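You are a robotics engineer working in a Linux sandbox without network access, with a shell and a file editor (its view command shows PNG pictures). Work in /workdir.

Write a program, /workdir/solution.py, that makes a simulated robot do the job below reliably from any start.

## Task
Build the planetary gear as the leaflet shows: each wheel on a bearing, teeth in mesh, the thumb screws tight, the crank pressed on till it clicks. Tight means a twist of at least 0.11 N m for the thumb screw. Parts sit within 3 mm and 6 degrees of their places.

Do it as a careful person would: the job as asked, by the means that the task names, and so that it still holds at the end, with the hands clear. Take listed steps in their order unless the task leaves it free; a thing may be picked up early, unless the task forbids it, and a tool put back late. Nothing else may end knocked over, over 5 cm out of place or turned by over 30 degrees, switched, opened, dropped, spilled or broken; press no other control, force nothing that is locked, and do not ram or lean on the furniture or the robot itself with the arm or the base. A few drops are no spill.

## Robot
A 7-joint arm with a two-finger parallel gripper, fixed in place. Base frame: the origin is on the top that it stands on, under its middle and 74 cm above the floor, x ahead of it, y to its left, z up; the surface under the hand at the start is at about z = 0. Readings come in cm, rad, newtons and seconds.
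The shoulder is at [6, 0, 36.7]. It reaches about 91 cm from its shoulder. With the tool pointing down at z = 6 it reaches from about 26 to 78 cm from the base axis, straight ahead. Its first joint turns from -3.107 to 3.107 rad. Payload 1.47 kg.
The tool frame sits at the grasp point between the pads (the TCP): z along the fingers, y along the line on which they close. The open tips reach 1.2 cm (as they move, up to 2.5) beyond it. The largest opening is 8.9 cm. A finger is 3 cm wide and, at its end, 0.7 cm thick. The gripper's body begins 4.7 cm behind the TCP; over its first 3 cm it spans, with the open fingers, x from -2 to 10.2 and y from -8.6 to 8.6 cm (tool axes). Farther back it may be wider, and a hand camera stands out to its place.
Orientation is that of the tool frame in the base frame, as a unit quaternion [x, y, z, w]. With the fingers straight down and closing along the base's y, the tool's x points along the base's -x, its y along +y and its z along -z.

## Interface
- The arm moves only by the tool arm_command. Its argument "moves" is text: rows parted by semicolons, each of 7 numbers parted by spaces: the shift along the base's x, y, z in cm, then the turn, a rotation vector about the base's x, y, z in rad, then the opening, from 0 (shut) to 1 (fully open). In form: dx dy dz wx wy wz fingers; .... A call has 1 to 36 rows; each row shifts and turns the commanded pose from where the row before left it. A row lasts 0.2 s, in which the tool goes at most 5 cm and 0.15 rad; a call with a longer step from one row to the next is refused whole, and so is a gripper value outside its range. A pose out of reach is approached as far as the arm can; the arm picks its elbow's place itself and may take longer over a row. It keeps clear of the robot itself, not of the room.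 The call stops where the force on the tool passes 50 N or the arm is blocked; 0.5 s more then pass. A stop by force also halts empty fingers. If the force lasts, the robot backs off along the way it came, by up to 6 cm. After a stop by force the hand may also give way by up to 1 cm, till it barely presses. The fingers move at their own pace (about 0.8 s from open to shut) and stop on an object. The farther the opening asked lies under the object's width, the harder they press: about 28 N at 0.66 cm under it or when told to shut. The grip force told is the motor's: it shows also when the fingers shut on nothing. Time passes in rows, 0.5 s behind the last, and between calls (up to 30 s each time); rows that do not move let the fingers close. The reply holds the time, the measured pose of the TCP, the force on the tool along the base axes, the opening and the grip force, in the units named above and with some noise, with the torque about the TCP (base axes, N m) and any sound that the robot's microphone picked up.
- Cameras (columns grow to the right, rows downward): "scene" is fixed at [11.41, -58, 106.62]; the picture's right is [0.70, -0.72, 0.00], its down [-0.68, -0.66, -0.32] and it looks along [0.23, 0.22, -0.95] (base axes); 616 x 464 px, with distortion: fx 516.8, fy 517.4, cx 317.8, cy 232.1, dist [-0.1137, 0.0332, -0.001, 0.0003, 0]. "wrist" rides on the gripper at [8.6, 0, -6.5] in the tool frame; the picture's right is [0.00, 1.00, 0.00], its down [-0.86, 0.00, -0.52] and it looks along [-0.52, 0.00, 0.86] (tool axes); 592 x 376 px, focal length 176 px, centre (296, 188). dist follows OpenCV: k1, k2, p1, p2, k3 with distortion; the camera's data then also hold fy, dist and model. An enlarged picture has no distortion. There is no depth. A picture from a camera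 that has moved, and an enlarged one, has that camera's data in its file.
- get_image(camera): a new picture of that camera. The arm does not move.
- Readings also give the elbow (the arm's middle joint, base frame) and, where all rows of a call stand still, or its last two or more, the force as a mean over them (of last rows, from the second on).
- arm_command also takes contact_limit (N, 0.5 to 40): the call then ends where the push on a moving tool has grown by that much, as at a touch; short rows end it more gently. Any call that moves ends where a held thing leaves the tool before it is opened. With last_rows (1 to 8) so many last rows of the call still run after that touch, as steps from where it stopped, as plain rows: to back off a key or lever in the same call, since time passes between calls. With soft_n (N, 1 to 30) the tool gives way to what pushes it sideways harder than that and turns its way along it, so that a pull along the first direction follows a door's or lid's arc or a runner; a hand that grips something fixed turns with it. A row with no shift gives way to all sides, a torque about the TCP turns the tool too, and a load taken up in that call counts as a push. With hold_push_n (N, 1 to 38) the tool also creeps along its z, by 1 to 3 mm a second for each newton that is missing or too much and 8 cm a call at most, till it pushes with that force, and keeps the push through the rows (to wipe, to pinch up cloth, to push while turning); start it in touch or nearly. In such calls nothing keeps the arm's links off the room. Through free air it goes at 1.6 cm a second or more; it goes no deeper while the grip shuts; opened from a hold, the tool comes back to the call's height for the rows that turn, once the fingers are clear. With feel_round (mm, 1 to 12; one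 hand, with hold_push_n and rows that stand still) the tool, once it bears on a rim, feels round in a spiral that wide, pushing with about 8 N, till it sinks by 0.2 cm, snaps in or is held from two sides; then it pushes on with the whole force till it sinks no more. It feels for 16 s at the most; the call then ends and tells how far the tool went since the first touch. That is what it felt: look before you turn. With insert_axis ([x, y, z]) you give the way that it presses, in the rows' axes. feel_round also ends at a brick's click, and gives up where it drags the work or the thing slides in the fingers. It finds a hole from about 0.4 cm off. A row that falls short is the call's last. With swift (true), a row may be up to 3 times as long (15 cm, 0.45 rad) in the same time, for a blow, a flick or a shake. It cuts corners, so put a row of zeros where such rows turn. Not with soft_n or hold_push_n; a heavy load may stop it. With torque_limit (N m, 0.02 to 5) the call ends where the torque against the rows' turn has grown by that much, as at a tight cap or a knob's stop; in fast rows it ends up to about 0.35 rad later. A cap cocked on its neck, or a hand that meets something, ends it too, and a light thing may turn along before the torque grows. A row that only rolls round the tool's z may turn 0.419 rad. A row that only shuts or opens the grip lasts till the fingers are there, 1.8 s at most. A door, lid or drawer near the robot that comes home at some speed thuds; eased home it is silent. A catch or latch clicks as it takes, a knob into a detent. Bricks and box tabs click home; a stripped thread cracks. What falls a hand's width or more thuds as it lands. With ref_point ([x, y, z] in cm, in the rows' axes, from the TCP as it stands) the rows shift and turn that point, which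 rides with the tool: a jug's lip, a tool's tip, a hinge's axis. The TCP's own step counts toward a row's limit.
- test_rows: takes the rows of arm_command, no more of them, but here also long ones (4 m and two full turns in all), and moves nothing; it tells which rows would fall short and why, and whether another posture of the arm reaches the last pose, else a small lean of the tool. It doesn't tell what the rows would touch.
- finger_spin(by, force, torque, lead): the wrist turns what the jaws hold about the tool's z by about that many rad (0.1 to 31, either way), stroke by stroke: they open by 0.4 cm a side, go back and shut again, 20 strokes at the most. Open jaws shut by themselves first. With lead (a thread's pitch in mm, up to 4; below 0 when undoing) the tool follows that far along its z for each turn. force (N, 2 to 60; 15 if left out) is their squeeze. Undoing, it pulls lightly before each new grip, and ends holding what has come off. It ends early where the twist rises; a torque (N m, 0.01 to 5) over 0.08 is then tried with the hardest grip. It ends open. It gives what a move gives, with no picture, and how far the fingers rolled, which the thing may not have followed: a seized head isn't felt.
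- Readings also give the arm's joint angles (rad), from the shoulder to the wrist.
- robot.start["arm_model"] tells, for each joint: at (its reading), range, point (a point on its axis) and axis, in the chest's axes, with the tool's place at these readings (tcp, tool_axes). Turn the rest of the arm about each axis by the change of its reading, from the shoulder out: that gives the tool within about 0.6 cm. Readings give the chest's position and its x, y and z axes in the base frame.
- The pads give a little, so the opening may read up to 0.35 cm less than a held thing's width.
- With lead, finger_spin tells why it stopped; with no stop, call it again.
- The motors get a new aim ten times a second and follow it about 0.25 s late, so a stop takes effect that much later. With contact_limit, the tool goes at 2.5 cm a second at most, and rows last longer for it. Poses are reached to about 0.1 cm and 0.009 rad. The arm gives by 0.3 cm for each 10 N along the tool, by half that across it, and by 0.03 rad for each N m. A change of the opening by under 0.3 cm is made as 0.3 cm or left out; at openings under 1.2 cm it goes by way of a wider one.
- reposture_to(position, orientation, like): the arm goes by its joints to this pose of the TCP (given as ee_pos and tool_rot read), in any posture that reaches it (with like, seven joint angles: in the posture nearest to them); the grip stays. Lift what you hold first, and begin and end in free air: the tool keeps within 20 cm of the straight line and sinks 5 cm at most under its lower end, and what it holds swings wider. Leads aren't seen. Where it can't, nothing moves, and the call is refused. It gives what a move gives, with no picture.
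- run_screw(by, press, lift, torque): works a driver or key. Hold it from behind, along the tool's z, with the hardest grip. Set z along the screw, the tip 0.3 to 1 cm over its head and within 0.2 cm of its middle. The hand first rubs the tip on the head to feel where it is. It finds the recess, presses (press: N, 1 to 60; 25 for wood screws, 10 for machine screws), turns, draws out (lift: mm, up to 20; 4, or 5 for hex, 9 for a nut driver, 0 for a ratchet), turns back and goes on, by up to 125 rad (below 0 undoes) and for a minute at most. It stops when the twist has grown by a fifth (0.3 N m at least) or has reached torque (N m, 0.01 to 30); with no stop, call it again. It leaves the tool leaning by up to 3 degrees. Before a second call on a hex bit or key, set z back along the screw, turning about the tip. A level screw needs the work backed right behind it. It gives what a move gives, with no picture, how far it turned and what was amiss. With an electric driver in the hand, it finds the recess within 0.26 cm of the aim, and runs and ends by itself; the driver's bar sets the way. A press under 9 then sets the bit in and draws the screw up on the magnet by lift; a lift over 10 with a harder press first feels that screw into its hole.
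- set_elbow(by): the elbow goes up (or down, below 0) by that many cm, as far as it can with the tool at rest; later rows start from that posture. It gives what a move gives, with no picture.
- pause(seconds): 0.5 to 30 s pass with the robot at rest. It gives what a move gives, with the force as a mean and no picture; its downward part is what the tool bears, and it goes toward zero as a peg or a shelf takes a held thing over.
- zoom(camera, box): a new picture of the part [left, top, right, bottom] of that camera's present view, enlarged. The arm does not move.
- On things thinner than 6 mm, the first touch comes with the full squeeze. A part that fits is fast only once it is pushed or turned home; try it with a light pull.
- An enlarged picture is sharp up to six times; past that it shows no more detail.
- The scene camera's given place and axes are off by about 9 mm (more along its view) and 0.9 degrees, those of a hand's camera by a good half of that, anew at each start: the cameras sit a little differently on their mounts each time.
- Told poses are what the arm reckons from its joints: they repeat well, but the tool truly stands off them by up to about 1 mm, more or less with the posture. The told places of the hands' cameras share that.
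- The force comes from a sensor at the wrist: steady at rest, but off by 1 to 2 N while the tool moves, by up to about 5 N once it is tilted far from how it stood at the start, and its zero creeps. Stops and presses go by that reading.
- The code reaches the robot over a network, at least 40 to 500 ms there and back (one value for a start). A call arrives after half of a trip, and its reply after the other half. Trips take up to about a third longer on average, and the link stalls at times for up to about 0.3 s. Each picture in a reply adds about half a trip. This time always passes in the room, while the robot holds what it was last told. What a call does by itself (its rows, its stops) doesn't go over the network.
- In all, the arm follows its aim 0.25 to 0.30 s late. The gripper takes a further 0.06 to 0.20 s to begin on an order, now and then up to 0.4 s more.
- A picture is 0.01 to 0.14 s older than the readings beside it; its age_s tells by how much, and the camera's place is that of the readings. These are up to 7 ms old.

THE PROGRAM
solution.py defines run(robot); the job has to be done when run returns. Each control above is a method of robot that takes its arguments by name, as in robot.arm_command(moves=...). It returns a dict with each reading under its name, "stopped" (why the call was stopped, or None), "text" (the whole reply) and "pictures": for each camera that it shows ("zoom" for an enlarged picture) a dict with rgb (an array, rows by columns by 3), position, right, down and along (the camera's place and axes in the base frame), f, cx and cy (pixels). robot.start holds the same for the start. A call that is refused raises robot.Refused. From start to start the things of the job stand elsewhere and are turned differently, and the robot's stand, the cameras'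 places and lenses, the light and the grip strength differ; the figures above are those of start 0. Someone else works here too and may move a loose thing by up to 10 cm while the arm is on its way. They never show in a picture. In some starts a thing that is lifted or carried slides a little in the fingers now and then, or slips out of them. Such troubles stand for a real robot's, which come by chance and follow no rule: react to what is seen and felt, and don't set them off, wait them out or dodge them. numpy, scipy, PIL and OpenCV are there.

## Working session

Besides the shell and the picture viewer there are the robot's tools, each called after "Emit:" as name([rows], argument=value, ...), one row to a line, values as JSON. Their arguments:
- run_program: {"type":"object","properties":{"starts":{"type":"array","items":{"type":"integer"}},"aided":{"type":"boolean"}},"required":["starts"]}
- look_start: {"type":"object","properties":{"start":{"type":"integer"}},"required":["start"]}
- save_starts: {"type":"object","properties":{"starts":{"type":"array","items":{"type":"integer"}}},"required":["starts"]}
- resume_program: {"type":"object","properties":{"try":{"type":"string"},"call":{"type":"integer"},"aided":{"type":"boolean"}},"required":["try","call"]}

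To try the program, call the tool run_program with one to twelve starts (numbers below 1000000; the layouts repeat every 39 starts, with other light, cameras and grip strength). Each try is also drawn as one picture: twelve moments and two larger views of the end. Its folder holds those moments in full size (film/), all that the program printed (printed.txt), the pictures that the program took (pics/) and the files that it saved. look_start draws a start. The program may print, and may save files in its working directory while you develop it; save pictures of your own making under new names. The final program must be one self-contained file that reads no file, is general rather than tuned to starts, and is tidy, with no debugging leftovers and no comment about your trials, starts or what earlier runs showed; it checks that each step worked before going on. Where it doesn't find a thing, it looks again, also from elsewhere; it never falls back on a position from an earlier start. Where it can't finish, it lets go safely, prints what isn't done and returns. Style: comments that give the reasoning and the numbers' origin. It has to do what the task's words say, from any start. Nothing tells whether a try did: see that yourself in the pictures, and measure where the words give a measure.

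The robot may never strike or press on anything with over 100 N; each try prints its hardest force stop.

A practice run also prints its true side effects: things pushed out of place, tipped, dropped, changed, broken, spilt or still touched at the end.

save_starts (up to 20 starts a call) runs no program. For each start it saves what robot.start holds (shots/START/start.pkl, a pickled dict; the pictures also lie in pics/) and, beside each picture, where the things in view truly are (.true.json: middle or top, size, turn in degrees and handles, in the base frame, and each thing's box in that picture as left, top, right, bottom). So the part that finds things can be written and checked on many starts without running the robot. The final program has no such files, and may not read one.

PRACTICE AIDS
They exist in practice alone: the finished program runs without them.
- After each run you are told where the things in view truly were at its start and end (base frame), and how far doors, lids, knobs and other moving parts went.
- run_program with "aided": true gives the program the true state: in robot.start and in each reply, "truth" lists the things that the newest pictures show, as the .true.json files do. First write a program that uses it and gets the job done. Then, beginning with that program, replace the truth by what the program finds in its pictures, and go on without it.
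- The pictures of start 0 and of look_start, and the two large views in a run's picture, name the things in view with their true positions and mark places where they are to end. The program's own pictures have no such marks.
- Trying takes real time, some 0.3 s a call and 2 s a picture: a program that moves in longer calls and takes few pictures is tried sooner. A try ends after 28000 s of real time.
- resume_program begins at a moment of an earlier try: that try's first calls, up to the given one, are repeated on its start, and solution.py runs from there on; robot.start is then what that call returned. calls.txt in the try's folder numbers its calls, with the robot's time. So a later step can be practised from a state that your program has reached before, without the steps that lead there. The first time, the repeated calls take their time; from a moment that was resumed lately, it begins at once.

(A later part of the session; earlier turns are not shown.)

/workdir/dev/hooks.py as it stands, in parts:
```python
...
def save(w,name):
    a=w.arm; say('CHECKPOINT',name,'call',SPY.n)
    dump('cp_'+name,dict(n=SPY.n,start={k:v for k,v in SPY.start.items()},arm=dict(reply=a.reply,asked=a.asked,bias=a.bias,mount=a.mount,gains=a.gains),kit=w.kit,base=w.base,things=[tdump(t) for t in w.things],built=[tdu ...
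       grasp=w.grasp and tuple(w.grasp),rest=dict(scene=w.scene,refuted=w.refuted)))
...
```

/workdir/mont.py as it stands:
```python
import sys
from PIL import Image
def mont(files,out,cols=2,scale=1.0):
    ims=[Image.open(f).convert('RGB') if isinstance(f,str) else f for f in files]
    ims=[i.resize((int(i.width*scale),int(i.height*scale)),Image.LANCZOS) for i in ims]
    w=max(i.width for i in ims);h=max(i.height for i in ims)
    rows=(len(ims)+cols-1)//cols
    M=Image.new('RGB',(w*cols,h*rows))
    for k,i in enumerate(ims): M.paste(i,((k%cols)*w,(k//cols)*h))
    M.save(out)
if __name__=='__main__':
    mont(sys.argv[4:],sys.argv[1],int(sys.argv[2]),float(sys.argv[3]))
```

Emit:
run_program(starts=[20,21,22,23,24,25,26,27,28,29,30,31])

```text
start 20: the program ran to its end; ended at 1871 s after 1266 calls; force stops 0; side effects: none; picture: runs/026_start20/film.png
truly, at the start (base frame, cm): skate bearing middle [2.7, -27.0, 1.8], turned -45.0 degrees; skate bearing middle [6.6, -30.9, 1.8], turned -45.0 degrees; skate bearing middle [10.5, -34.8, 1.8], turned -45.0 degrees; skate bearing middle [14.3, -38.7, 1.8], turned -45.0 degrees; planet gear middle [12.7, -25.2, 1.5], turned -137.0 degrees; brass spacer middle [35.4, -69.6, 0.6], turned -45.0 degrees; planet gear middle [29.0, -58.5, 1.5], turned 144.0 degrees; brass spacer middle [56.3, -42.9, 1.9], turned -160.0 degrees; planet gear middle [18.3, -32.7, 1.5], turned -5.0 degrees; brass spacer middle [31.5, -50.7, 1.9], turned 58.0 degrees; sun gear middle [24.7, -48.4, 4.1], turned -118.0 degrees; ring gear middle [21.8, -19.2, 1.6], turned -45.0 degrees; carrier bridge middle [51.4, -52.9, 1.2], turned 67.0 degrees; thumb screw middle [46.1, -41.2, 1.7], turned 131.0 degrees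; thumb screw middle [37.7, -54.2, 1.7], turned 91.0 degrees; thumb screw middle [40.5, -67.7, 1.7], turned 120.0 degrees
truly, at the end (base frame, cm): planet gear middle [33.7, -39.3, 3.7], turned -108.0 degrees; brass spacer middle [33.7, -39.3, 4.8], turned 0.0 degrees; planet gear middle [29.3, -34.9, 3.7], turned -165.0 degrees; brass spacer middle [29.3, -34.9, 4.8], turned -180.0 degrees; planet gear middle [35.3, -33.3, 3.7], turned 43.0 degrees; brass spacer middle [35.3, -33.2, 4.8], turned 42.0 degrees; sun gear middle [32.9, -35.9, 6.3], turned -88.0 degrees; ring gear middle [32.7, -35.9, 3.8], turned -91.0 degrees; carrier bridge middle [32.0, -35.6, 6.3], turned 75.0 degrees; thumb screw middle [33.7, -39.3, 6.8], turned -101.0 degrees; thumb screw middle [29.3, -34.9, 6.8], turned -149.0 degrees; thumb screw middle [35.4, -33.3, 6.8], turned -53.0 degrees; hand crank middle [34.6, -37.6, 10.4], turned -45.0 degrees; gear base middle [32.8, -35.8, 3.7], turned -45.0 degrees; gear kit board middle [30.3, -38.3, 1.0], turned -45.0 degrees; box leaflet middle [39.9, -1.5, 13.3], turned -40.0 degrees
crank: the crank is no longer where it was
The planetary gear is built.

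start 21: the program ran to its end; ended at 1977 s after 1321 calls; force stops 0; side effects: none; picture: runs/026_start21/film.png
truly, at the start (base frame, cm): skate bearing middle [9.8, -19.9, 1.8], turned -45.0 degrees; skate bearing middle [13.6, -23.8, 1.8], turned -45.0 degrees; skate bearing middle [17.5, -27.7, 1.8], turned -45.0 degrees; skate bearing middle [21.4, -31.6, 1.8], turned -45.0 degrees; planet gear middle [15.2, -15.5, 1.5], turned -45.0 degrees; brass spacer middle [51.3, -51.1, 1.9], turned -81.0 degrees; planet gear middle [38.0, -50.1, 1.5], turned 154.0 degrees; brass spacer middle [55.2, -54.5, 1.9], turned 73.0 degrees; planet gear middle [25.4, -25.7, 1.5], turned -5.0 degrees; brass spacer middle [52.5, -20.8, 0.6], turned -45.0 degrees; sun gear middle [48.0, -16.3, 3.7], turned 174.0 degrees; ring gear middle [28.8, -12.2, 1.6], turned -45.0 degrees; carrier bridge middle [63.9, -38.9, 1.2], turned 70.0 degrees; thumb screw middle [55.9, -22.1, 0.9], turned -34.0 degrees; thumb screw middle [50.1, -58.3, 1.7], turned 73.0 degrees; thumb screw middle [58.6, -32.3, 1.7], turned 126.0 degrees
truly, at the end (base frame, cm): planet gear middle [42.4, -26.2, 3.7], turned 105.0 degrees; brass spacer middle [42.4, -26.2, 4.8], turned -31.0 degrees; planet gear middle [40.7, -32.2, 3.7], turned 74.0 degrees; planet gear middle [36.4, -27.8, 3.7], turned -103.0 degrees; brass spacer middle [40.7, -32.2, 4.8], turned 96.0 degrees; sun gear middle [39.9, -28.8, 6.3], turned 149.0 degrees; ring gear middle [39.8, -28.8, 3.8], turned -110.0 degrees; carrier bridge middle [39.0, -28.5, 6.3], turned 75.0 degrees; thumb screw middle [40.8, -32.2, 6.8], turned 171.0 degrees; thumb screw middle [42.4, -26.2, 6.8], turned -52.0 degrees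; thumb screw middle [36.4, -27.8, 6.8], turned -156.0 degrees; hand crank middle [41.6, -30.5, 10.4], turned -44.0 degrees; gear base middle [39.8, -28.8, 3.7], turned -45.0 degrees; gear kit board middle [37.4, -31.3, 1.0], turned -45.0 degrees; gear leaflet middle [79.9, -22.3, 13.3], turned -45.0 degrees; box leaflet middle [42.6, 12.4, 13.3], turned -38.0 degrees
spacer: the way was cut short: stopped in row 6: the held thing left the tool; the commanded pose is now the measured one
spacer: the spacer has slipped out of the fingers
spacer: a move was stopped: stopped in row 1: the held thing left the tool; the commanded pose is now the measured one
The planetary gear is built.

start 22: the program ran to its end; ended at 2666 s after 1282 calls; force stops 0; side effects: none; picture: runs/026_start22/film.png
truly, at the start (base frame, cm): skate bearing middle [16.0, -17.2, 1.8], turned 0.0 degrees; skate bearing middle [21.5, -17.2, 1.8], turned 0.0 degrees; skate bearing middle [27.0, -17.2, 1.8], turned 0.0 degrees; skate bearing middle [32.5, -17.2, 1.8], turned 0.0 degrees; planet gear middle [16.7, -10.2, 1.5], turned 0.0 degrees; brass spacer middle [59.4, -13.2, 1.9], turned 12.0 degrees; planet gear middle [37.1, -22.9, 1.3], turned 103.0 degrees; brass spacer middle [75.9, -2.1, 0.6], turned -93.0 degrees; planet gear middle [38.4, 10.5, 1.5], turned -91.0 degrees; brass spacer middle [73.5, -7.3, 1.9], turned 128.0 degrees; sun gear middle [40.0, -16.7, 4.1], turned 0.0 degrees; ring gear middle [24.0, 1.8, 1.6], turned 0.0 degrees; carrier bridge middle [62.0, 2.2, 1.2], turned 0.0 degrees; thumb screw middle [69.3, -0.9, 1.7], turned -56.0 degrees; thumb screw middle [64.9, 8.6, 1.7], turned -176.0 degrees; thumb screw middle [58.5, -4.5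, 1.7], turned -63.0 degrees
truly, at the end (base frame, cm): skate bearing middle [46.6, -4.0, 3.4], turned 45.0 degrees; skate bearing middle [43.5, -2.2, 3.4], turned 122.0 degrees; planet gear middle [16.7, -10.2, 1.5], turned 1.0 degrees; brass spacer middle [59.4, -13.2, 1.9], turned 12.0 degrees; planet gear middle [40.4, -4.0, 3.7], turned 179.0 degrees; brass spacer middle [75.9, -2.1, 0.6], turned -93.0 degrees; planet gear middle [43.5, 1.4, 3.7], turned -60.0 degrees; brass spacer middle [73.5, -7.3, 1.9], turned 128.0 degrees; sun gear middle [40.0, -16.7, 4.1], turned 0.0 degrees; ring gear middle [26.5, -2.2, 1.6], turned -42.0 degrees; carrier bridge middle [62.0, 2.2, 1.2], turned 0.0 degrees; thumb screw middle [69.3, -0.9, 1.7], turned -56.0 degrees; thumb screw middle [64.8, 8.6, 1.7], turned -176.0 degrees; thumb screw middle [58.5, -4.5, 1.7], turned -63.0 degrees; hand crank middle [49.7, -23.1, 1.6], turned 170.0 degrees; gear base middle [43.5, -2.2, 3.7], turned 0.0 degrees
planet: the way was cut short: stopped in row 1: the held thing left the tool; the commanded pose is now the measured one
planet: the ring is no longer where it was
planet: the ring is no longer where it was
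planet: the planet could not be stood up
planet: a move was stopped: stopped in row 3: the held thing left the tool; the commanded pose is now the measured one
planet: the way was cut short: stopped in row 1: the held thing left the tool; the commanded pose is now the measured one
planet: the way was cut short: stopped in row 5: the held thing left the tool; the commanded pose is now the measured one
planet: the planet could not be stood up
Stopped because the planet could not be fitted. Not fitted: planet, sun, ring, spacer, spacer, spacer, carrier, screw, screw, screw, crank.

start 23: the program ran to its end; ended at 2479 s after 1447 calls; force stops 0; side effects: none; picture: runs/026_start23/film.png
truly, at the start (base frame, cm): skate bearing middle [21.0, -7.2, 1.8], turned 0.0 degrees; skate bearing middle [26.5, -7.2, 1.8], turned 0.0 degrees; skate bearing middle [32.0, -7.2, 1.8], turned 0.0 degrees; skate bearing middle [37.5, -7.2, 1.8], turned 0.0 degrees; planet gear middle [21.7, -0.2, 1.5], turned 0.0 degrees; brass spacer middle [80.7, 8.5, 1.1], turned 5.0 degrees; planet gear middle [28.9, -0.2, 1.5], turned 20.0 degrees; brass spacer middle [68.9, 18.0, 1.9], turned -152.0 degrees; planet gear middle [36.1, -0.2, 1.5], turned 40.0 degrees; brass spacer middle [80.2, -13.0, 0.6], turned -137.0 degrees; sun gear middle [45.0, -6.7, 4.1], turned 0.0 degrees; ring gear middle [31.9, 14.1, 1.6], turned -81.0 degrees; carrier bridge middle [71.9, 3.3, 1.2], turned 139.0 degrees; thumb screw middle [67.5, -9.3, 1.7], turned 105.0 degrees; thumb screw middle [83.6, -0.8, 0.9], turned 172.0 degrees; thumb screw middle [75.0, 16.2, 1.7], turned 173.0 degrees
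truly, at the end (base frame, cm): planet gear middle [45.5, 6.0, 3.7], turned 60.0 degrees; brass spacer middle [48.5, 11.4, 4.8], turned 143.0 degrees; planet gear middle [51.7, 5.9, 3.7], turned 29.0 degrees; brass spacer middle [51.7, 6.0, 4.8], turned -160.0 degrees; planet gear middle [48.6, 11.4, 3.7], turned 91.0 degrees; brass spacer middle [45.5, 6.0, 4.8], turned -165.0 degrees; sun gear middle [48.6, 7.8, 6.3], turned 14.0 degrees; ring gear middle [48.5, 7.7, 3.8], turned -135.0 degrees; carrier bridge middle [49.4, 7.3, 6.3], turned -120.0 degrees; thumb screw middle [45.4, 6.0, 6.8], turned -97.0 degrees; thumb screw middle [51.7, 6.0, 6.8], turned 76.0 degrees; thumb screw middle [48.6, 11.4, 6.8], turned 14.0 degrees; hand crank middle [51.0, 7.8, 10.4], turned 0.0 degrees; gear base middle [48.6, 7.8, 3.7], turned 0.0 degrees; gear kit board middle [48.5, 4.3, 1.0], turned 0.0 degrees; box leaflet middle [20.7, 33.6, 13.3], turned 2.0 degrees
carrier: the way was cut short: stopped in row 4: the held thing left the tool; the commanded pose is now the measured one
screw: the fingers met something above the screw
screw: the fingers met something above the screw
screw: the fingers met something above the screw
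crank: the crank has slipped out of the fingers
The planetary gear is built.

start 24: the program ran to its end; ended at 1774 s after 1164 calls; force stops 1, the hardest at 50 N; side effects: none; picture: runs/026_start24/film.png
truly, at the start (base frame, cm): skate bearing middle [2.7, -27.0, 1.8], turned -45.0 degrees; skate bearing middle [6.6, -30.9, 1.8], turned -45.0 degrees; skate bearing middle [10.5, -34.8, 1.8], turned -45.0 degrees; skate bearing middle [14.3, -38.7, 1.8], turned -45.0 degrees; planet gear middle [8.1, -22.6, 1.5], turned -45.0 degrees; brass spacer middle [49.6, -56.7, 1.9], turned 119.0 degrees; planet gear middle [13.2, -27.7, 1.5], turned -25.0 degrees; brass spacer middle [41.6, -50.3, 1.9], turned 145.0 degrees; planet gear middle [37.9, -21.5, 1.3], turned 62.0 degrees; brass spacer middle [22.0, -52.1, 1.9], turned -127.0 degrees; sun gear middle [10.1, -44.8, 3.6], turned -15.0 degrees; ring gear middle [21.8, -19.2, 1.6], turned -45.0 degrees; carrier bridge middle [53.4, -45.1, 1.2], turned 138.0 degrees; thumb screw middle [37.0, -47.5, 1.7], turned 123.0 degrees; thumb screw middle [49.9, -36.5, 1.7], turned 136.0 degrees; thumb screw middle [28.4, -50.2, 1.7], turned 152.0 degrees
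truly, at the end (base frame, cm): planet gear middle [35.3, -33.3, 3.7], turned -45.0 degrees; brass spacer middle [29.4, -34.8, 4.8], turned 118.0 degrees; planet gear middle [29.4, -34.9, 3.7], turned 15.0 degrees; brass spacer middle [35.3, -33.2, 4.8], turned 57.0 degrees; planet gear middle [33.7, -39.3, 3.7], turned 103.0 degrees; brass spacer middle [33.8, -39.2, 4.8], turned -121.0 degrees; sun gear middle [32.8, -35.8, 6.3], turned 90.0 degrees; ring gear middle [32.7, -35.8, 3.8], turned -40.0 degrees; carrier bridge middle [33.1, -36.7, 6.3], turned -165.0 degrees; thumb screw middle [29.4, -34.8, 6.8], turned -141.0 degrees; thumb screw middle [33.8, -39.2, 6.8], turned -37.0 degrees; thumb screw middle [35.4, -33.2, 6.8], turned -48.0 degrees; hand crank middle [34.5, -37.5, 10.5], turned -46.0 degrees; gear base middle [32.8, -35.8, 3.7], turned -45.0 degrees; gear kit board middle [30.3, -38.3, 1.0], turned -45.0 degrees; gear leaflet middle [68.2, -34.8, 13.3], turned -49.0 degrees
planet: the planet is no longer where it was
crank: the fingers met something above the crank
The planetary gear is built.

start 25: the program ran to its end; ended at 1778 s after 1198 calls; force stops 0; side effects: none; picture: runs/026_start25/film.png
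truly, at the start (base frame, cm): skate bearing middle [9.8, -19.9, 1.8], turned -45.0 degrees; skate bearing middle [13.6, -23.8, 1.8], turned -45.0 degrees; skate bearing middle [17.5, -27.7, 1.8], turned -45.0 degrees; skate bearing middle [21.4, -31.6, 1.8], turned -45.0 degrees; planet gear middle [15.2, -15.5, 1.5], turned -45.0 degrees; brass spacer middle [53.2, -44.3, 1.9], turned 103.0 degrees; planet gear middle [23.5, -24.4, 1.5], turned -69.0 degrees; brass spacer middle [56.1, -39.3, 1.9], turned 136.0 degrees; planet gear middle [18.8, -36.6, 1.4], turned -147.0 degrees; brass spacer middle [37.9, -51.9, 1.9], turned -79.0 degrees; sun gear middle [49.2, -40.5, 4.1], turned -136.0 degrees; ring gear middle [28.8, -12.2, 1.6], turned -45.0 degrees; carrier bridge middle [61.6, -36.1, 1.2], turned 44.0 degrees; thumb screw middle [50.7, -19.9, 0.9], turned 48.0 degrees; thumb screw middle [43.7, -57.8, 1.7], turned 117.0 degrees; thumb screw middle [45.5, -61.8, 1.7], turned 107.0 degrees
truly, at the end (base frame, cm): planet gear middle [40.8, -32.4, 3.7], turned -134.0 degrees; brass spacer middle [42.3, -26.4, 4.8], turned 148.0 degrees; planet gear middle [36.4, -28.0, 3.7], turned -43.0 degrees; brass spacer middle [40.8, -32.4, 4.8], turned 123.0 degrees; planet gear middle [42.4, -26.4, 3.7], turned -134.0 degrees; sun gear middle [39.9, -29.0, 6.3], turned -61.0 degrees; ring gear middle [39.8, -28.9, 3.8], turned -109.0 degrees; carrier bridge middle [40.5, -28.3, 6.3], turned -45.0 degrees; thumb screw middle [40.8, -32.4, 6.8], turned -13.0 degrees; thumb screw middle [42.4, -26.4, 6.8], turned -36.0 degrees; thumb screw middle [36.4, -28.0, 6.8], turned -146.0 degrees; hand crank middle [41.6, -30.7, 10.4], turned -45.0 degrees; gear base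 middle [39.8, -28.9, 3.7], turned -45.0 degrees; gear kit board middle [37.3, -31.4, 1.0], turned -45.0 degrees; box leaflet middle [45.1, 4.3, 13.3], turned -45.0 degrees; gear leaflet middle [80.0, -23.4, 13.3], turned -46.0 degrees
The planetary gear is built.

start 26: the program ran to its end; ended at 1910 s after 1294 calls; force stops 0; side effects: none; picture: runs/026_start26/film.png
truly, at the start (base frame, cm): skate bearing middle [2.7, -27.0, 1.8], turned -45.0 degrees; skate bearing middle [6.6, -30.9, 1.8], turned -45.0 degrees; skate bearing middle [10.5, -34.8, 1.8], turned -45.0 degrees; skate bearing middle [14.4, -38.7, 1.8], turned -45.0 degrees; planet gear middle [17.4, -31.7, 1.5], turned 11.0 degrees; brass spacer middle [46.7, -51.7, 1.9], turned -59.0 degrees; planet gear middle [0.1, -32.7, 1.3], turned 18.0 degrees; brass spacer middle [36.0, -68.9, 0.6], turned 135.0 degrees; planet gear middle [49.8, -35.4, 1.5], turned 4.0 degrees; brass spacer middle [20.2, -38.7, 1.9], turned -145.0 degrees; sun gear middle [9.2, -42.9, 3.7], turned -159.0 degrees; ring gear middle [21.8, -19.2, 1.6], turned -45.0 degrees; carrier bridge middle [54.7, -54.8, 1.2], turned -53.0 degrees; thumb screw middle [23.7, -58.0, 0.9], turned -54.0 degrees; thumb screw middle [23.0, -42.4, 1.7], turned -172.0 degrees; thumb screw middle [55.2, -45.7, 1.7], turned 61.0 degrees
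truly, at the end (base frame, cm): planet gear middle [29.3, -34.9, 3.7], turned 13.0 degrees; brass spacer middle [29.3, -34.8, 4.8], turned -67.0 degrees; planet gear middle [35.3, -33.3, 3.7], turned 12.0 degrees; brass spacer middle [33.7, -39.3, 4.8], turned -102.0 degrees; planet gear middle [33.7, -39.3, 3.7], turned -18.0 degrees; brass spacer middle [35.3, -33.3, 4.8], turned -169.0 degrees; sun gear middle [32.9, -35.9, 6.3], turned -88.0 degrees; ring gear middle [32.7, -35.9, 3.8], turned -91.0 degrees; carrier bridge middle [33.5, -35.2, 6.3], turned -46.0 degrees; thumb screw middle [29.3, -34.9, 6.8], turned -62.0 degrees; thumb screw middle [35.4, -33.3, 6.8], turned -11.0 degrees; thumb screw middle [33.7, -39.3, 6.8], turned -125.0 degrees; hand crank middle [34.6, -37.6, 10.4], turned -46.0 degrees; gear base middle [32.8, -35.8, 3.7], turned -45.0 degrees; gear kit board middle [30.3, -38.4, 1.0], turned -45.0 degrees; box leaflet middle [37.7, 0.5, 13.3], turned -49.0 degrees
screw: the screw is not both down and tight
The planetary gear is built.

start 27: the program ran to its end; ended at 1892 s after 1089 calls; force stops 0; side effects: none; picture: runs/026_start27/film.png
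truly, at the start (base frame, cm): skate bearing middle [21.0, -22.2, 1.8], turned 0.0 degrees; skate bearing middle [26.5, -22.2, 1.8], turned 0.0 degrees; skate bearing middle [32.0, -22.2, 1.8], turned 0.0 degrees; skate bearing middle [37.5, -22.2, 1.8], turned 0.0 degrees; planet gear middle [35.7, -15.5, 1.5], turned -85.0 degrees; brass spacer middle [70.2, 4.3, 1.9], turned 4.0 degrees; planet gear middle [28.9, -15.2, 1.5], turned 20.0 degrees; brass spacer middle [64.1, -27.9, 1.1], turned 65.0 degrees; planet gear middle [28.2, -27.5, 1.4], turned 75.0 degrees; brass spacer middle [64.7, 4.0, 1.9], turned 135.0 degrees; sun gear middle [45.0, -21.7, 4.1], turned 0.0 degrees; ring gear middle [29.0, -3.2, 1.6], turned 0.0 degrees; carrier bridge middle [63.8, -5.5, 1.2], turned -94.0 degrees; thumb screw middle [76.2, -21.7, 1.7], turned 100.0 degrees; thumb screw middle [77.8, -16.3, 1.7], turned 52.0 degrees; thumb screw middle [59.4, -28.6, 0.9], turned -94.0 degrees
truly, at the end (base frame, cm): planet gear middle [45.4, -9.0, 3.7], turned -89.0 degrees; brass spacer middle [51.6, -9.0, 4.8], turned -7.0 degrees; planet gear middle [51.6, -9.0, 3.7], turned 28.0 degrees; brass spacer middle [48.4, -3.6, 4.8], turned 63.0 degrees; planet gear middle [48.5, -3.6, 3.7], turned 59.0 degrees; brass spacer middle [45.4, -9.0, 4.8], turned 123.0 degrees; sun gear middle [48.5, -7.2, 6.3], turned 47.0 degrees; ring gear middle [48.5, -7.3, 3.8], turned -45.0 degrees; carrier bridge middle [48.5, -6.3, 6.3], turned 0.0 degrees; thumb screw middle [45.4, -9.0, 6.8], turned -83.0 degrees; thumb screw middle [51.6, -9.0, 6.8], turned -52.0 degrees; thumb screw middle [48.5, -3.6, 6.8], turned 92.0 degrees; hand crank middle [51.0, -7.2, 10.4], turned 0.0 degrees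; gear base middle [48.5, -7.2, 3.7], turned 0.0 degrees; gear kit board middle [48.6, -10.7, 1.0], turned 0.0 degrees; gear leaflet middle [72.5, 25.0, 13.3], turned -5.0 degrees
planet: the way was cut short: stopped in row 23: the arm was blocked (arm near the robot's body); the commanded pose is now the measured one
The planetary gear is built.

start 28: the program ran to its end; ended at 1976 s after 1181 calls; force stops 0; side effects: none; picture: runs/026_start28/film.png
truly, at the start (base frame, cm): skate bearing middle [2.7, -27.0, 1.8], turned -45.0 degrees; skate bearing middle [6.6, -30.9, 1.8], turned -45.0 degrees; skate bearing middle [10.5, -34.8, 1.8], turned -45.0 degrees; skate bearing middle [14.3, -38.7, 1.8], turned -45.0 degrees; planet gear middle [8.1, -22.6, 1.5], turned -45.0 degrees; brass spacer middle [49.7, -36.6, 1.9], turned -140.0 degrees; planet gear middle [16.7, -46.0, 1.5], turned 77.0 degrees; brass spacer middle [33.8, -48.1, 1.9], turned -50.0 degrees; planet gear middle [16.8, -34.2, 1.5], turned -31.0 degrees; brass spacer middle [42.3, -58.6, 1.9], turned 45.0 degrees; sun gear middle [-5.3, -27.8, 3.3], turned -110.0 degrees; ring gear middle [21.8, -19.2, 1.6], turned -45.0 degrees; carrier bridge middle [53.4, -47.4, 1.2], turned 110.0 degrees; thumb screw middle [44.7, -50.2, 1.7], turned 107.0 degrees; thumb screw middle [44.0, -65.2, 1.7], turned -111.0 degrees; thumb screw middle [52.8, -63.6, 0.9], turned -41.0 degrees
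truly, at the end (base frame, cm): planet gear middle [33.7, -39.3, 3.7], turned 13.0 degrees; brass spacer middle [33.7, -39.4, 4.8], turned -153.0 degrees; planet gear middle [29.4, -35.0, 3.7], turned 136.0 degrees; brass spacer middle [35.3, -33.3, 4.8], turned -27.0 degrees; planet gear middle [35.3, -33.3, 3.7], turned 75.0 degrees; brass spacer middle [29.3, -35.0, 4.8], turned 38.0 degrees; sun gear middle [32.9, -35.9, 6.3], turned -59.0 degrees; ring gear middle [32.7, -35.9, 3.8], turned -90.0 degrees; carrier bridge middle [33.1, -36.8, 6.3], turned -165.0 degrees; thumb screw middle [35.4, -33.3, 6.8], turned -44.0 degrees; thumb screw middle [29.3, -34.9, 6.8], turned -120.0 degrees; thumb screw middle [33.8, -39.3, 6.8], turned 34.0 degrees; hand crank middle [34.6, -37.6, 10.4], turned -45.0 degrees; gear base middle [32.8, -35.9, 3.7], turned -45.0 degrees; gear kit board middle [30.3, -38.4, 1.0], turned -45.0 degrees; box leaflet middle [35.1, 0.3, 13.3], turned -52.0 degrees
screw: the fingers met something above the screw
screw: the fingers met something above the screw
The planetary gear is built.

start 29: the program ran to its end; ended at 2055 s after 1184 calls; force stops 0; side effects: none; picture: runs/026_start29/film.png
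truly, at the start (base frame, cm): skate bearing middle [2.7, -27.0, 1.8], turned -45.0 degrees; skate bearing middle [6.6, -30.9, 1.8], turned -45.0 degrees; skate bearing middle [10.5, -34.8, 1.8], turned -45.0 degrees; skate bearing middle [14.3, -38.7, 1.8], turned -45.0 degrees; planet gear middle [36.9, -21.2, 1.4], turned 81.0 degrees; brass spacer middle [28.2, -58.3, 1.9], turned 92.0 degrees; planet gear middle [21.0, -47.3, 1.5], turned 55.0 degrees; brass spacer middle [27.1, -54.9, 1.9], turned -134.0 degrees; planet gear middle [18.3, -32.7, 1.5], turned -5.0 degrees; brass spacer middle [56.8, -42.9, 1.9], turned 131.0 degrees; sun gear middle [16.3, -43.8, 4.1], turned 46.0 degrees; ring gear middle [21.8, -19.2, 1.6], turned -45.0 degrees; carrier bridge middle [49.2, -40.2, 1.2], turned 33.0 degrees; thumb screw middle [37.6, -54.3, 1.7], turned 54.0 degrees; thumb screw middle [55.9, -50.9, 1.7], turned -168.0 degrees; thumb screw middle [43.1, -65.2, 1.7], turned 135.0 degrees
truly, at the end (base frame, cm): planet gear middle [29.2, -34.7, 3.7], turned 165.0 degrees; brass spacer middle [35.2, -33.2, 4.8], turned 89.0 degrees; planet gear middle [35.2, -33.2, 3.7], turned 135.0 degrees; brass spacer middle [29.2, -34.7, 4.8], turned -133.0 degrees; planet gear middle [33.6, -39.2, 3.7], turned 13.0 degrees; brass spacer middle [33.5, -39.2, 4.8], turned 116.0 degrees; sun gear middle [32.7, -35.7, 6.3], turned 60.0 degrees; ring gear middle [32.6, -35.7, 3.8], turned -160.0 degrees; carrier bridge middle [33.3, -35.1, 6.3], turned -45.0 degrees; thumb screw middle [35.2, -33.2, 6.8], turned -70.0 degrees; thumb screw middle [29.2, -34.7, 6.8], turned -120.0 degrees; thumb screw middle [33.5, -39.2, 6.8], turned -57.0 degrees; hand crank middle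 [34.4, -37.5, 10.4], turned -45.0 degrees; gear base middle [32.6, -35.7, 3.7], turned -46.0 degrees; gear kit board middle [30.3, -38.4, 1.0], turned -45.0 degrees; box leaflet middle [39.0, -1.7, 13.3], turned -49.0 degrees
planet: the planet is no longer where it was
The planetary gear is built.

start 30: the program ran to its end; ended at 2003 s after 1257 calls; force stops 0; side effects: none; picture: runs/026_start30/film.png
truly, at the start (base frame, cm): skate bearing middle [2.7, -27.0, 1.8], turned -45.0 degrees; skate bearing middle [6.6, -30.9, 1.8], turned -45.0 degrees; skate bearing middle [10.5, -34.8, 1.8], turned -45.0 degrees; skate bearing middle [14.3, -38.7, 1.8], turned -45.0 degrees; planet gear middle [8.1, -22.6, 1.5], turned -45.0 degrees; brass spacer middle [11.9, -45.6, 0.6], turned -46.0 degrees; planet gear middle [5.9, -37.1, 1.5], turned 147.0 degrees; brass spacer middle [24.1, -41.1, 1.9], turned -41.0 degrees; planet gear middle [13.3, -27.0, 1.5], turned -158.0 degrees; brass spacer middle [54.6, -57.1, 1.9], turned -104.0 degrees; sun gear middle [18.0, -46.7, 4.1], turned 141.0 degrees; ring gear middle [21.8, -19.2, 1.6], turned -45.0 degrees; carrier bridge middle [51.6, -45.9, 1.2], turned -36.0 degrees; thumb screw middle [24.4, -54.2, 1.7], turned 43.0 degrees; thumb screw middle [44.6, -61.5, 1.7], turned -114.0 degrees; thumb screw middle [47.6, -63.8, 1.7], turned -80.0 degrees
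truly, at the end (base frame, cm): planet gear middle [29.2, -34.9, 3.7], turned 17.0 degrees; brass spacer middle [33.7, -39.2, 4.8], turned 162.0 degrees; planet gear middle [35.2, -33.1, 3.7], turned -104.0 degrees; brass spacer middle [29.2, -34.9, 4.8], turned 42.0 degrees; planet gear middle [33.7, -39.2, 3.7], turned -104.0 degrees; brass spacer middle [35.2, -33.2, 4.8], turned -54.0 degrees; sun gear middle [32.7, -35.8, 6.3], turned 150.0 degrees; ring gear middle [32.6, -35.8, 3.8], turned -39.0 degrees; carrier bridge middle [31.8, -35.5, 6.3], turned 76.0 degrees; thumb screw middle [33.7, -39.2, 6.8], turned -39.0 degrees; thumb screw middle [35.2, -33.1, 6.8], turned -74.0 degrees; thumb screw middle [29.2, -34.9, 6.8], turned -117.0 degrees; hand crank middle [34.5, -37.5, 10.4], turned -44.0 degrees; gear base middle [32.7, -35.7, 3.7], turned -44.0 degrees; gear kit board middle [30.3, -38.4, 1.0], turned -45.0 degrees; box leaflet middle [37.6, 4.1, 13.3], turned -39.0 degrees
screw: the screw's tip did not find the thread
The planetary gear is built.

start 31: the program ran to its end; ended at 2062 s after 1251 calls; force stops 1, the hardest at 50 N; side effects: none; picture: runs/026_start31/film.png
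truly, at the start (base frame, cm): skate bearing middle [9.8, -19.9, 1.8], turned -45.0 degrees; skate bearing middle [13.6, -23.8, 1.8], turned -45.0 degrees; skate bearing middle [17.5, -27.7, 1.8], turned -45.0 degrees; skate bearing middle [21.4, -31.6, 1.8], turned -45.0 degrees; planet gear middle [15.2, -15.5, 1.5], turned -45.0 degrees; brass spacer middle [47.0, -40.4, 1.9], turned -155.0 degrees; planet gear middle [14.6, -33.4, 1.2], turned 148.0 degrees; brass spacer middle [48.1, -50.2, 1.9], turned -131.0 degrees; planet gear middle [3.7, -23.2, 1.2], turned -160.0 degrees; brass spacer middle [28.1, -37.6, 1.9], turned -105.0 degrees; sun gear middle [24.6, -26.2, 4.1], turned -134.0 degrees; ring gear middle [28.8, -12.2, 1.6], turned -45.0 degrees; carrier bridge middle [63.9, -37.1, 1.2], turned -119.0 degrees; thumb screw middle [19.0, -36.3, 1.0], turned 133.0 degrees; thumb screw middle [31.7, -48.1, 1.7], turned 15.0 degrees; thumb screw middle [52.0, -57.7, 1.7], turned 154.0 degrees
truly, at the end (base frame, cm): planet gear middle [40.6, -32.3, 3.7], turned 12.0 degrees; planet gear middle [36.2, -28.0, 3.7], turned -137.0 degrees; planet gear middle [42.2, -26.3, 3.7], turned -17.0 degrees; brass spacer middle [42.2, -26.3, 4.8], turned -117.0 degrees; sun gear middle [39.7, -28.9, 6.3], turned -87.0 degrees; ring gear middle [39.6, -28.9, 3.8], turned 139.0 degrees; carrier bridge middle [40.4, -28.2, 6.3], turned -45.0 degrees; thumb screw middle [42.2, -26.3, 6.8], turned 102.0 degrees; thumb screw middle [40.6, -32.3, 6.8], turned -80.0 degrees; thumb screw middle [36.2, -27.9, 6.8], turned -151.0 degrees; hand crank middle [41.4, -30.6, 10.4], turned -45.0 degrees; gear base middle [39.7, -28.9, 3.7], turned -45.0 degrees; gear kit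 board middle [37.3, -31.3, 1.0], turned -45.0 degrees; box leaflet middle [41.5, 6.8, 13.3], turned -45.0 degrees; gear leaflet middle [79.7, -24.4, 13.3], turned -40.0 degrees; green bobbin middle [66.7, -55.0, 1.2], turned -11.0 degrees
ring: the ring has not stayed in its place
The planetary gear is built.
```

```bash
cd /workdir && cp solution.py final_v026.py && cp -r src src_v026 && ls runs/026_start22 runs/026_start22/film && ls runs/026_start22/pics | wc -l && cat runs/026_start22/printed.txt && head -5 runs/026_start22/calls.txt
```

```text
runs/026_start22:
calls.txt
film
film.png
pics
printed.txt
solution.py

runs/026_start22/film:
00_0s.png
01_54s.png
02_153s.png
03_240s.png
04_375s.png
05_719s.png
06_891s.png
07_1220s.png
08_1502s.png
09_1847s.png
10_2526s.png
11_2666s.png
474
planet: the way was cut short: stopped in row 1: the held thing left the tool; the commanded pose is now the measured one
planet: the ring is no longer where it was
planet: the ring is no longer where it was
planet: the planet could not be stood up
planet: a move was stopped: stopped in row 3: the held thing left the tool; the commanded pose is now the measured one
planet: the way was cut short: stopped in row 1: the held thing left the tool; the commanded pose is now the measured one
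planet: the way was cut short: stopped in row 5: the held thing left the tool; the commanded pose is now the measured one
planet: the planet could not be stood up
Stopped because the planet could not be fitted. Not fitted: planet, sun, ring, spacer, spacer, spacer, carrier, screw, screw, screw, crank.
1 7.7 s reposture_to
2 9.7 s arm_command
3 10.1 s zoom
4 14.5 s arm_command
5 15.9 s arm_command
```

View /workdir/runs/026_start22/film.png

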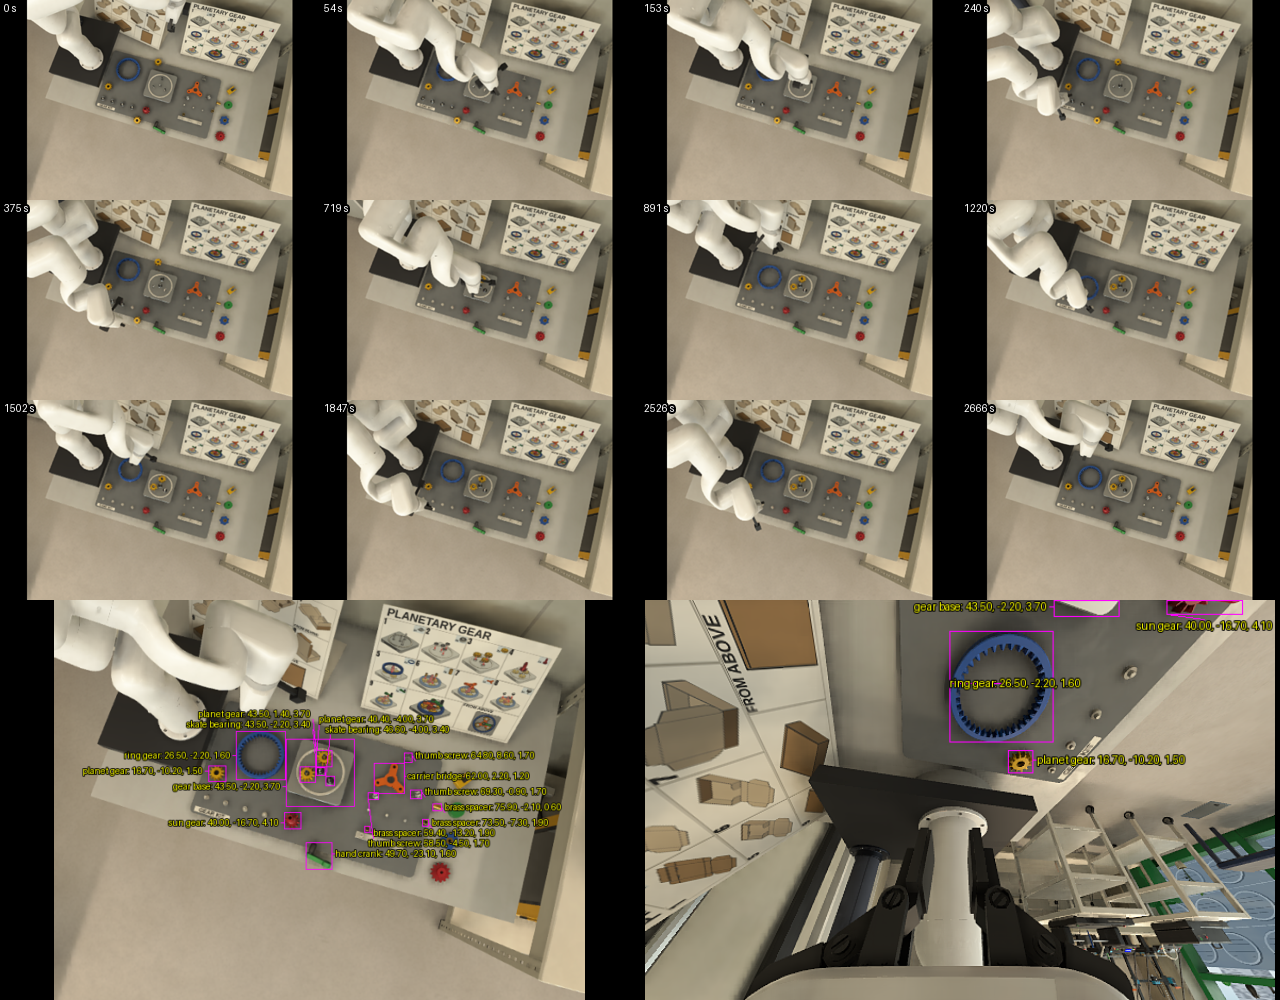

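```bash
cd /workdir && python3 - <<'EOF'
from PIL import Image
ims=[]
for n in (20,21,23,24,25,26,27,28,29,30,31):
    im=Image.open(f'runs/026_start{n}/film.png'); ims.append(im.crop((0,600,1280,1000)))
for k,group in enumerate((ims[:4],ims[4:8],ims[8:])):
    out=Image.new('RGB',(1280,400*len(group)))
    for i,im in enumerate(group): out.paste(im,(0,400*i))
    out.save(f'v/end{k}.png')
EOF
for n in 20 21 23 24 25 26 27 28 29 30 31; do echo $n $(ls runs/026_start$n/pics/*.png | sort -t/ -k4 -n | tail -1); done
```

```text
20 runs/026_start20/pics/1323_zoom.png
21 runs/026_start21/pics/1378_zoom.png
23 runs/026_start23/pics/1507_zoom.png
24 runs/026_start24/pics/1221_zoom.png
25 runs/026_start25/pics/1254_zoom.png
26 runs/026_start26/pics/1351_zoom.png
27 runs/026_start27/pics/1149_zoom.png
28 runs/026_start28/pics/1238_zoom.png
29 runs/026_start29/pics/1245_zoom.png
30 runs/026_start30/pics/1314_zoom.png
31 runs/026_start31/pics/1312_zoom.png
```

View /workdir/v/end0.png

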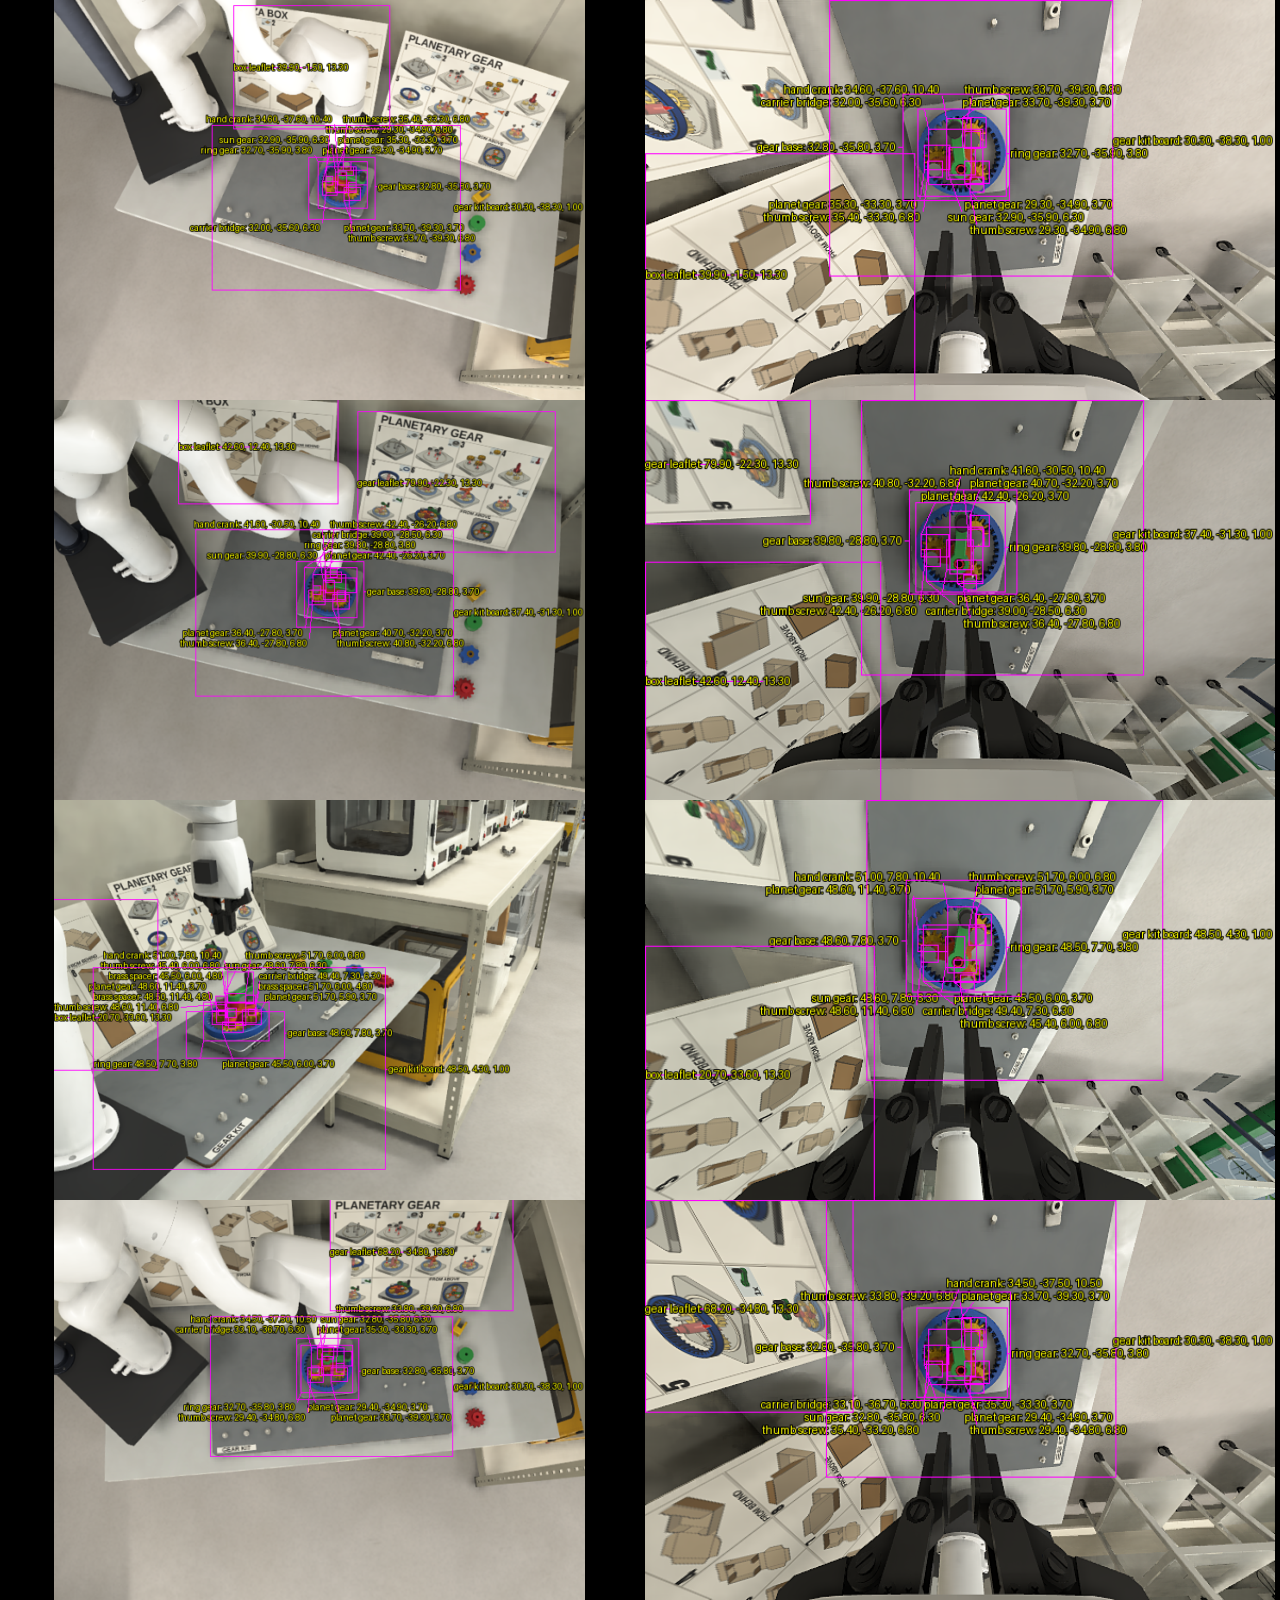

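```bash
cd /workdir && python3 mont.py v/a.png 4 0.62 $(for n in 20 21 23 24 25 26 27 28 29 30 31; do ls runs/026_start$n/film/11_*; done); python3 -c "
from PIL import Image
print(Image.open('v/a.png').size)"; python3 mont.py v/b.png 4 0.66 $(for n in 20 21 23 24 25 26 27 28 29 30 31; do ls runs/026_start$n/pics/*.png | sort -t/ -k4 -n | tail -1; done)
```

```text
(1584, 744)
```

View /workdir/v/a.png

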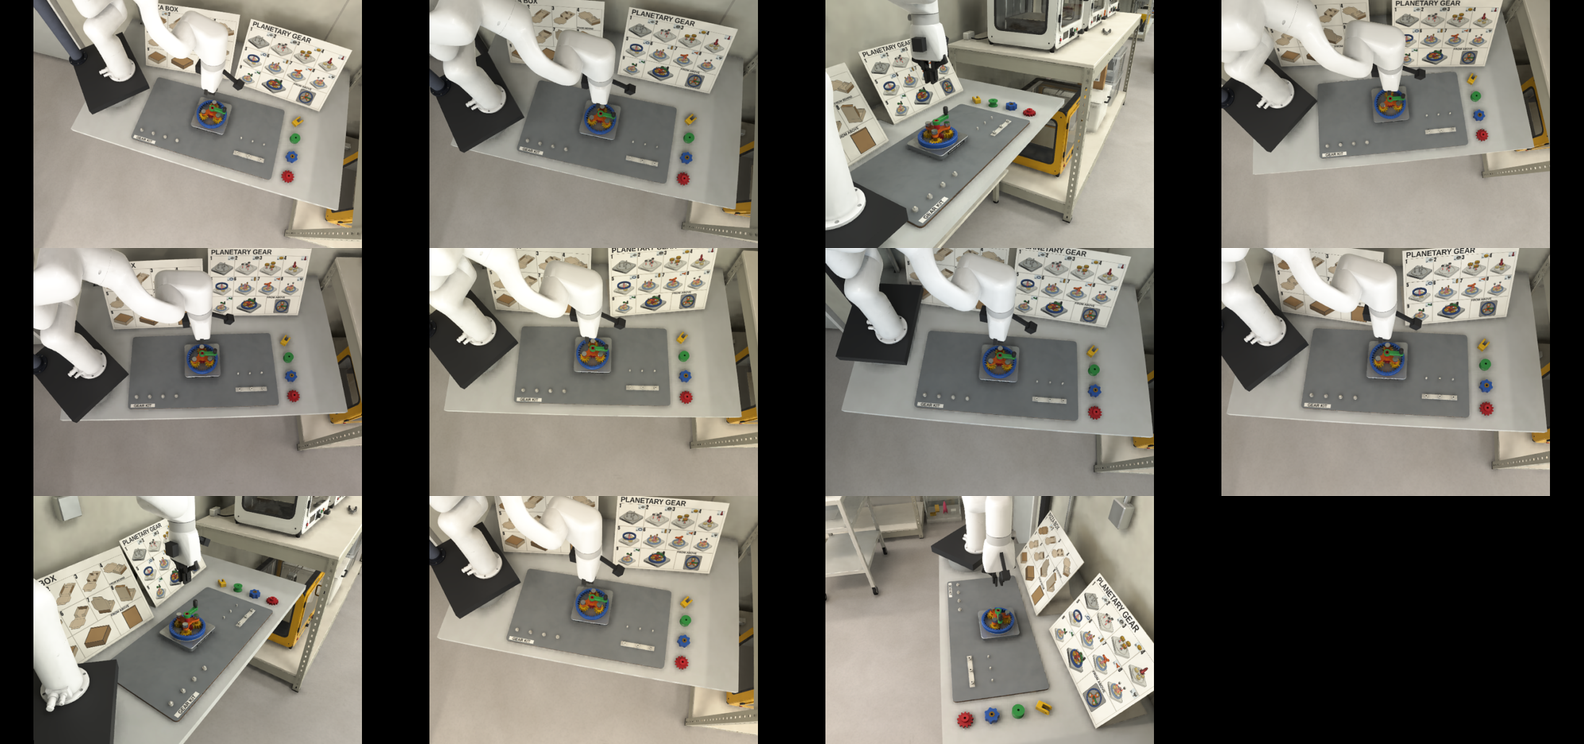

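View /workdir/v/b.png

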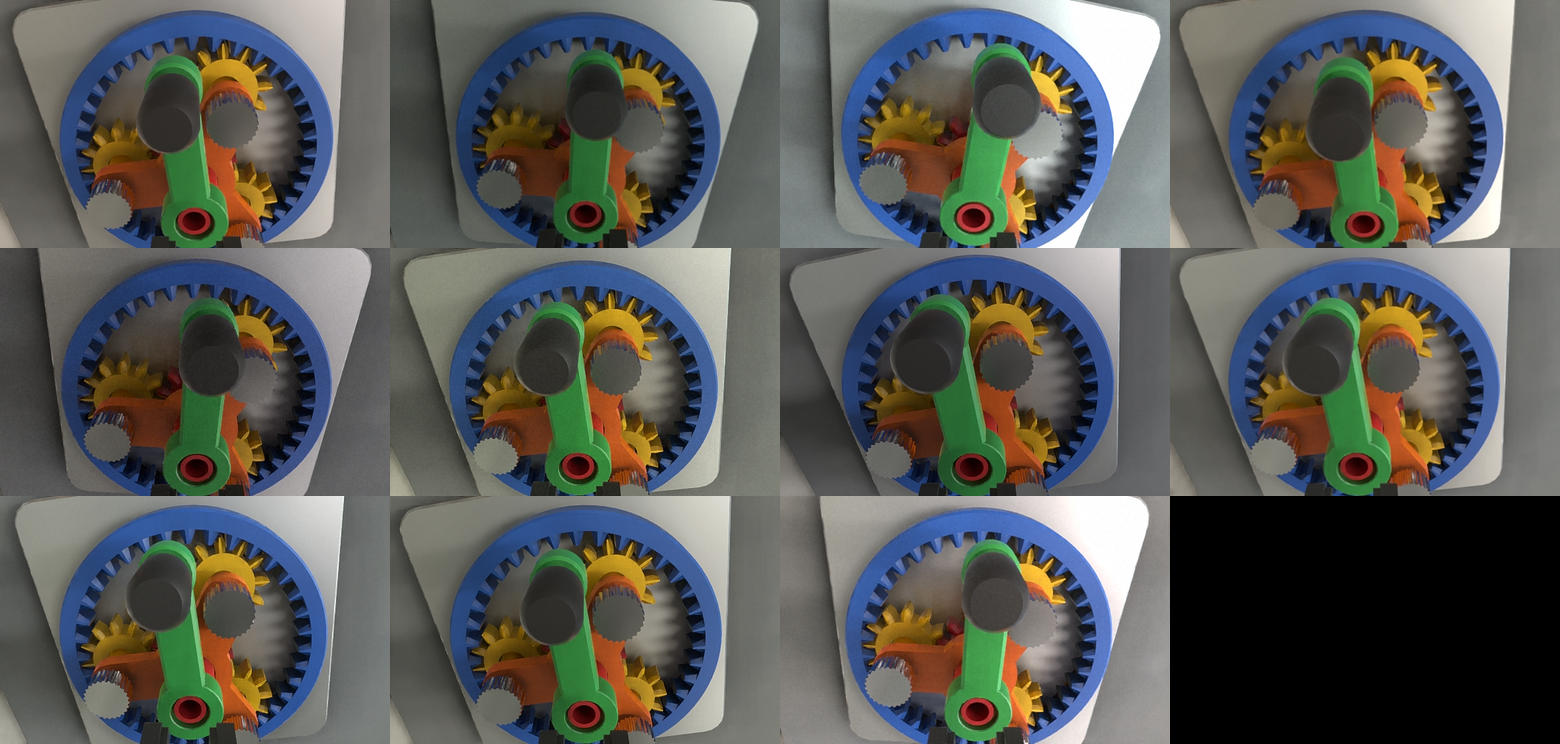

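Emit:
save_starts(starts=[20,21,22,23,24,25,26,27,28,29,30,31])

```text
shots/20: start.pkl, pics/000_scene.true.json, pics/000_wrist.true.json
shots/21: start.pkl, pics/000_scene.true.json, pics/000_wrist.true.json
shots/22: start.pkl, pics/000_scene.true.json, pics/000_wrist.true.json
shots/23: start.pkl, pics/000_scene.true.json, pics/000_wrist.true.json
shots/24: start.pkl, pics/000_scene.true.json, pics/000_wrist.true.json
shots/25: start.pkl, pics/000_scene.true.json, pics/000_wrist.true.json
shots/26: start.pkl, pics/000_scene.true.json, pics/000_wrist.true.json
shots/27: start.pkl, pics/000_scene.true.json, pics/000_wrist.true.json
shots/28: start.pkl, pics/000_scene.true.json, pics/000_wrist.true.json
shots/29: start.pkl, pics/000_scene.true.json, pics/000_wrist.true.json
shots/30: start.pkl, pics/000_scene.true.json, pics/000_wrist.true.json
shots/31: start.pkl, pics/000_scene.true.json, pics/000_wrist.true.json
```

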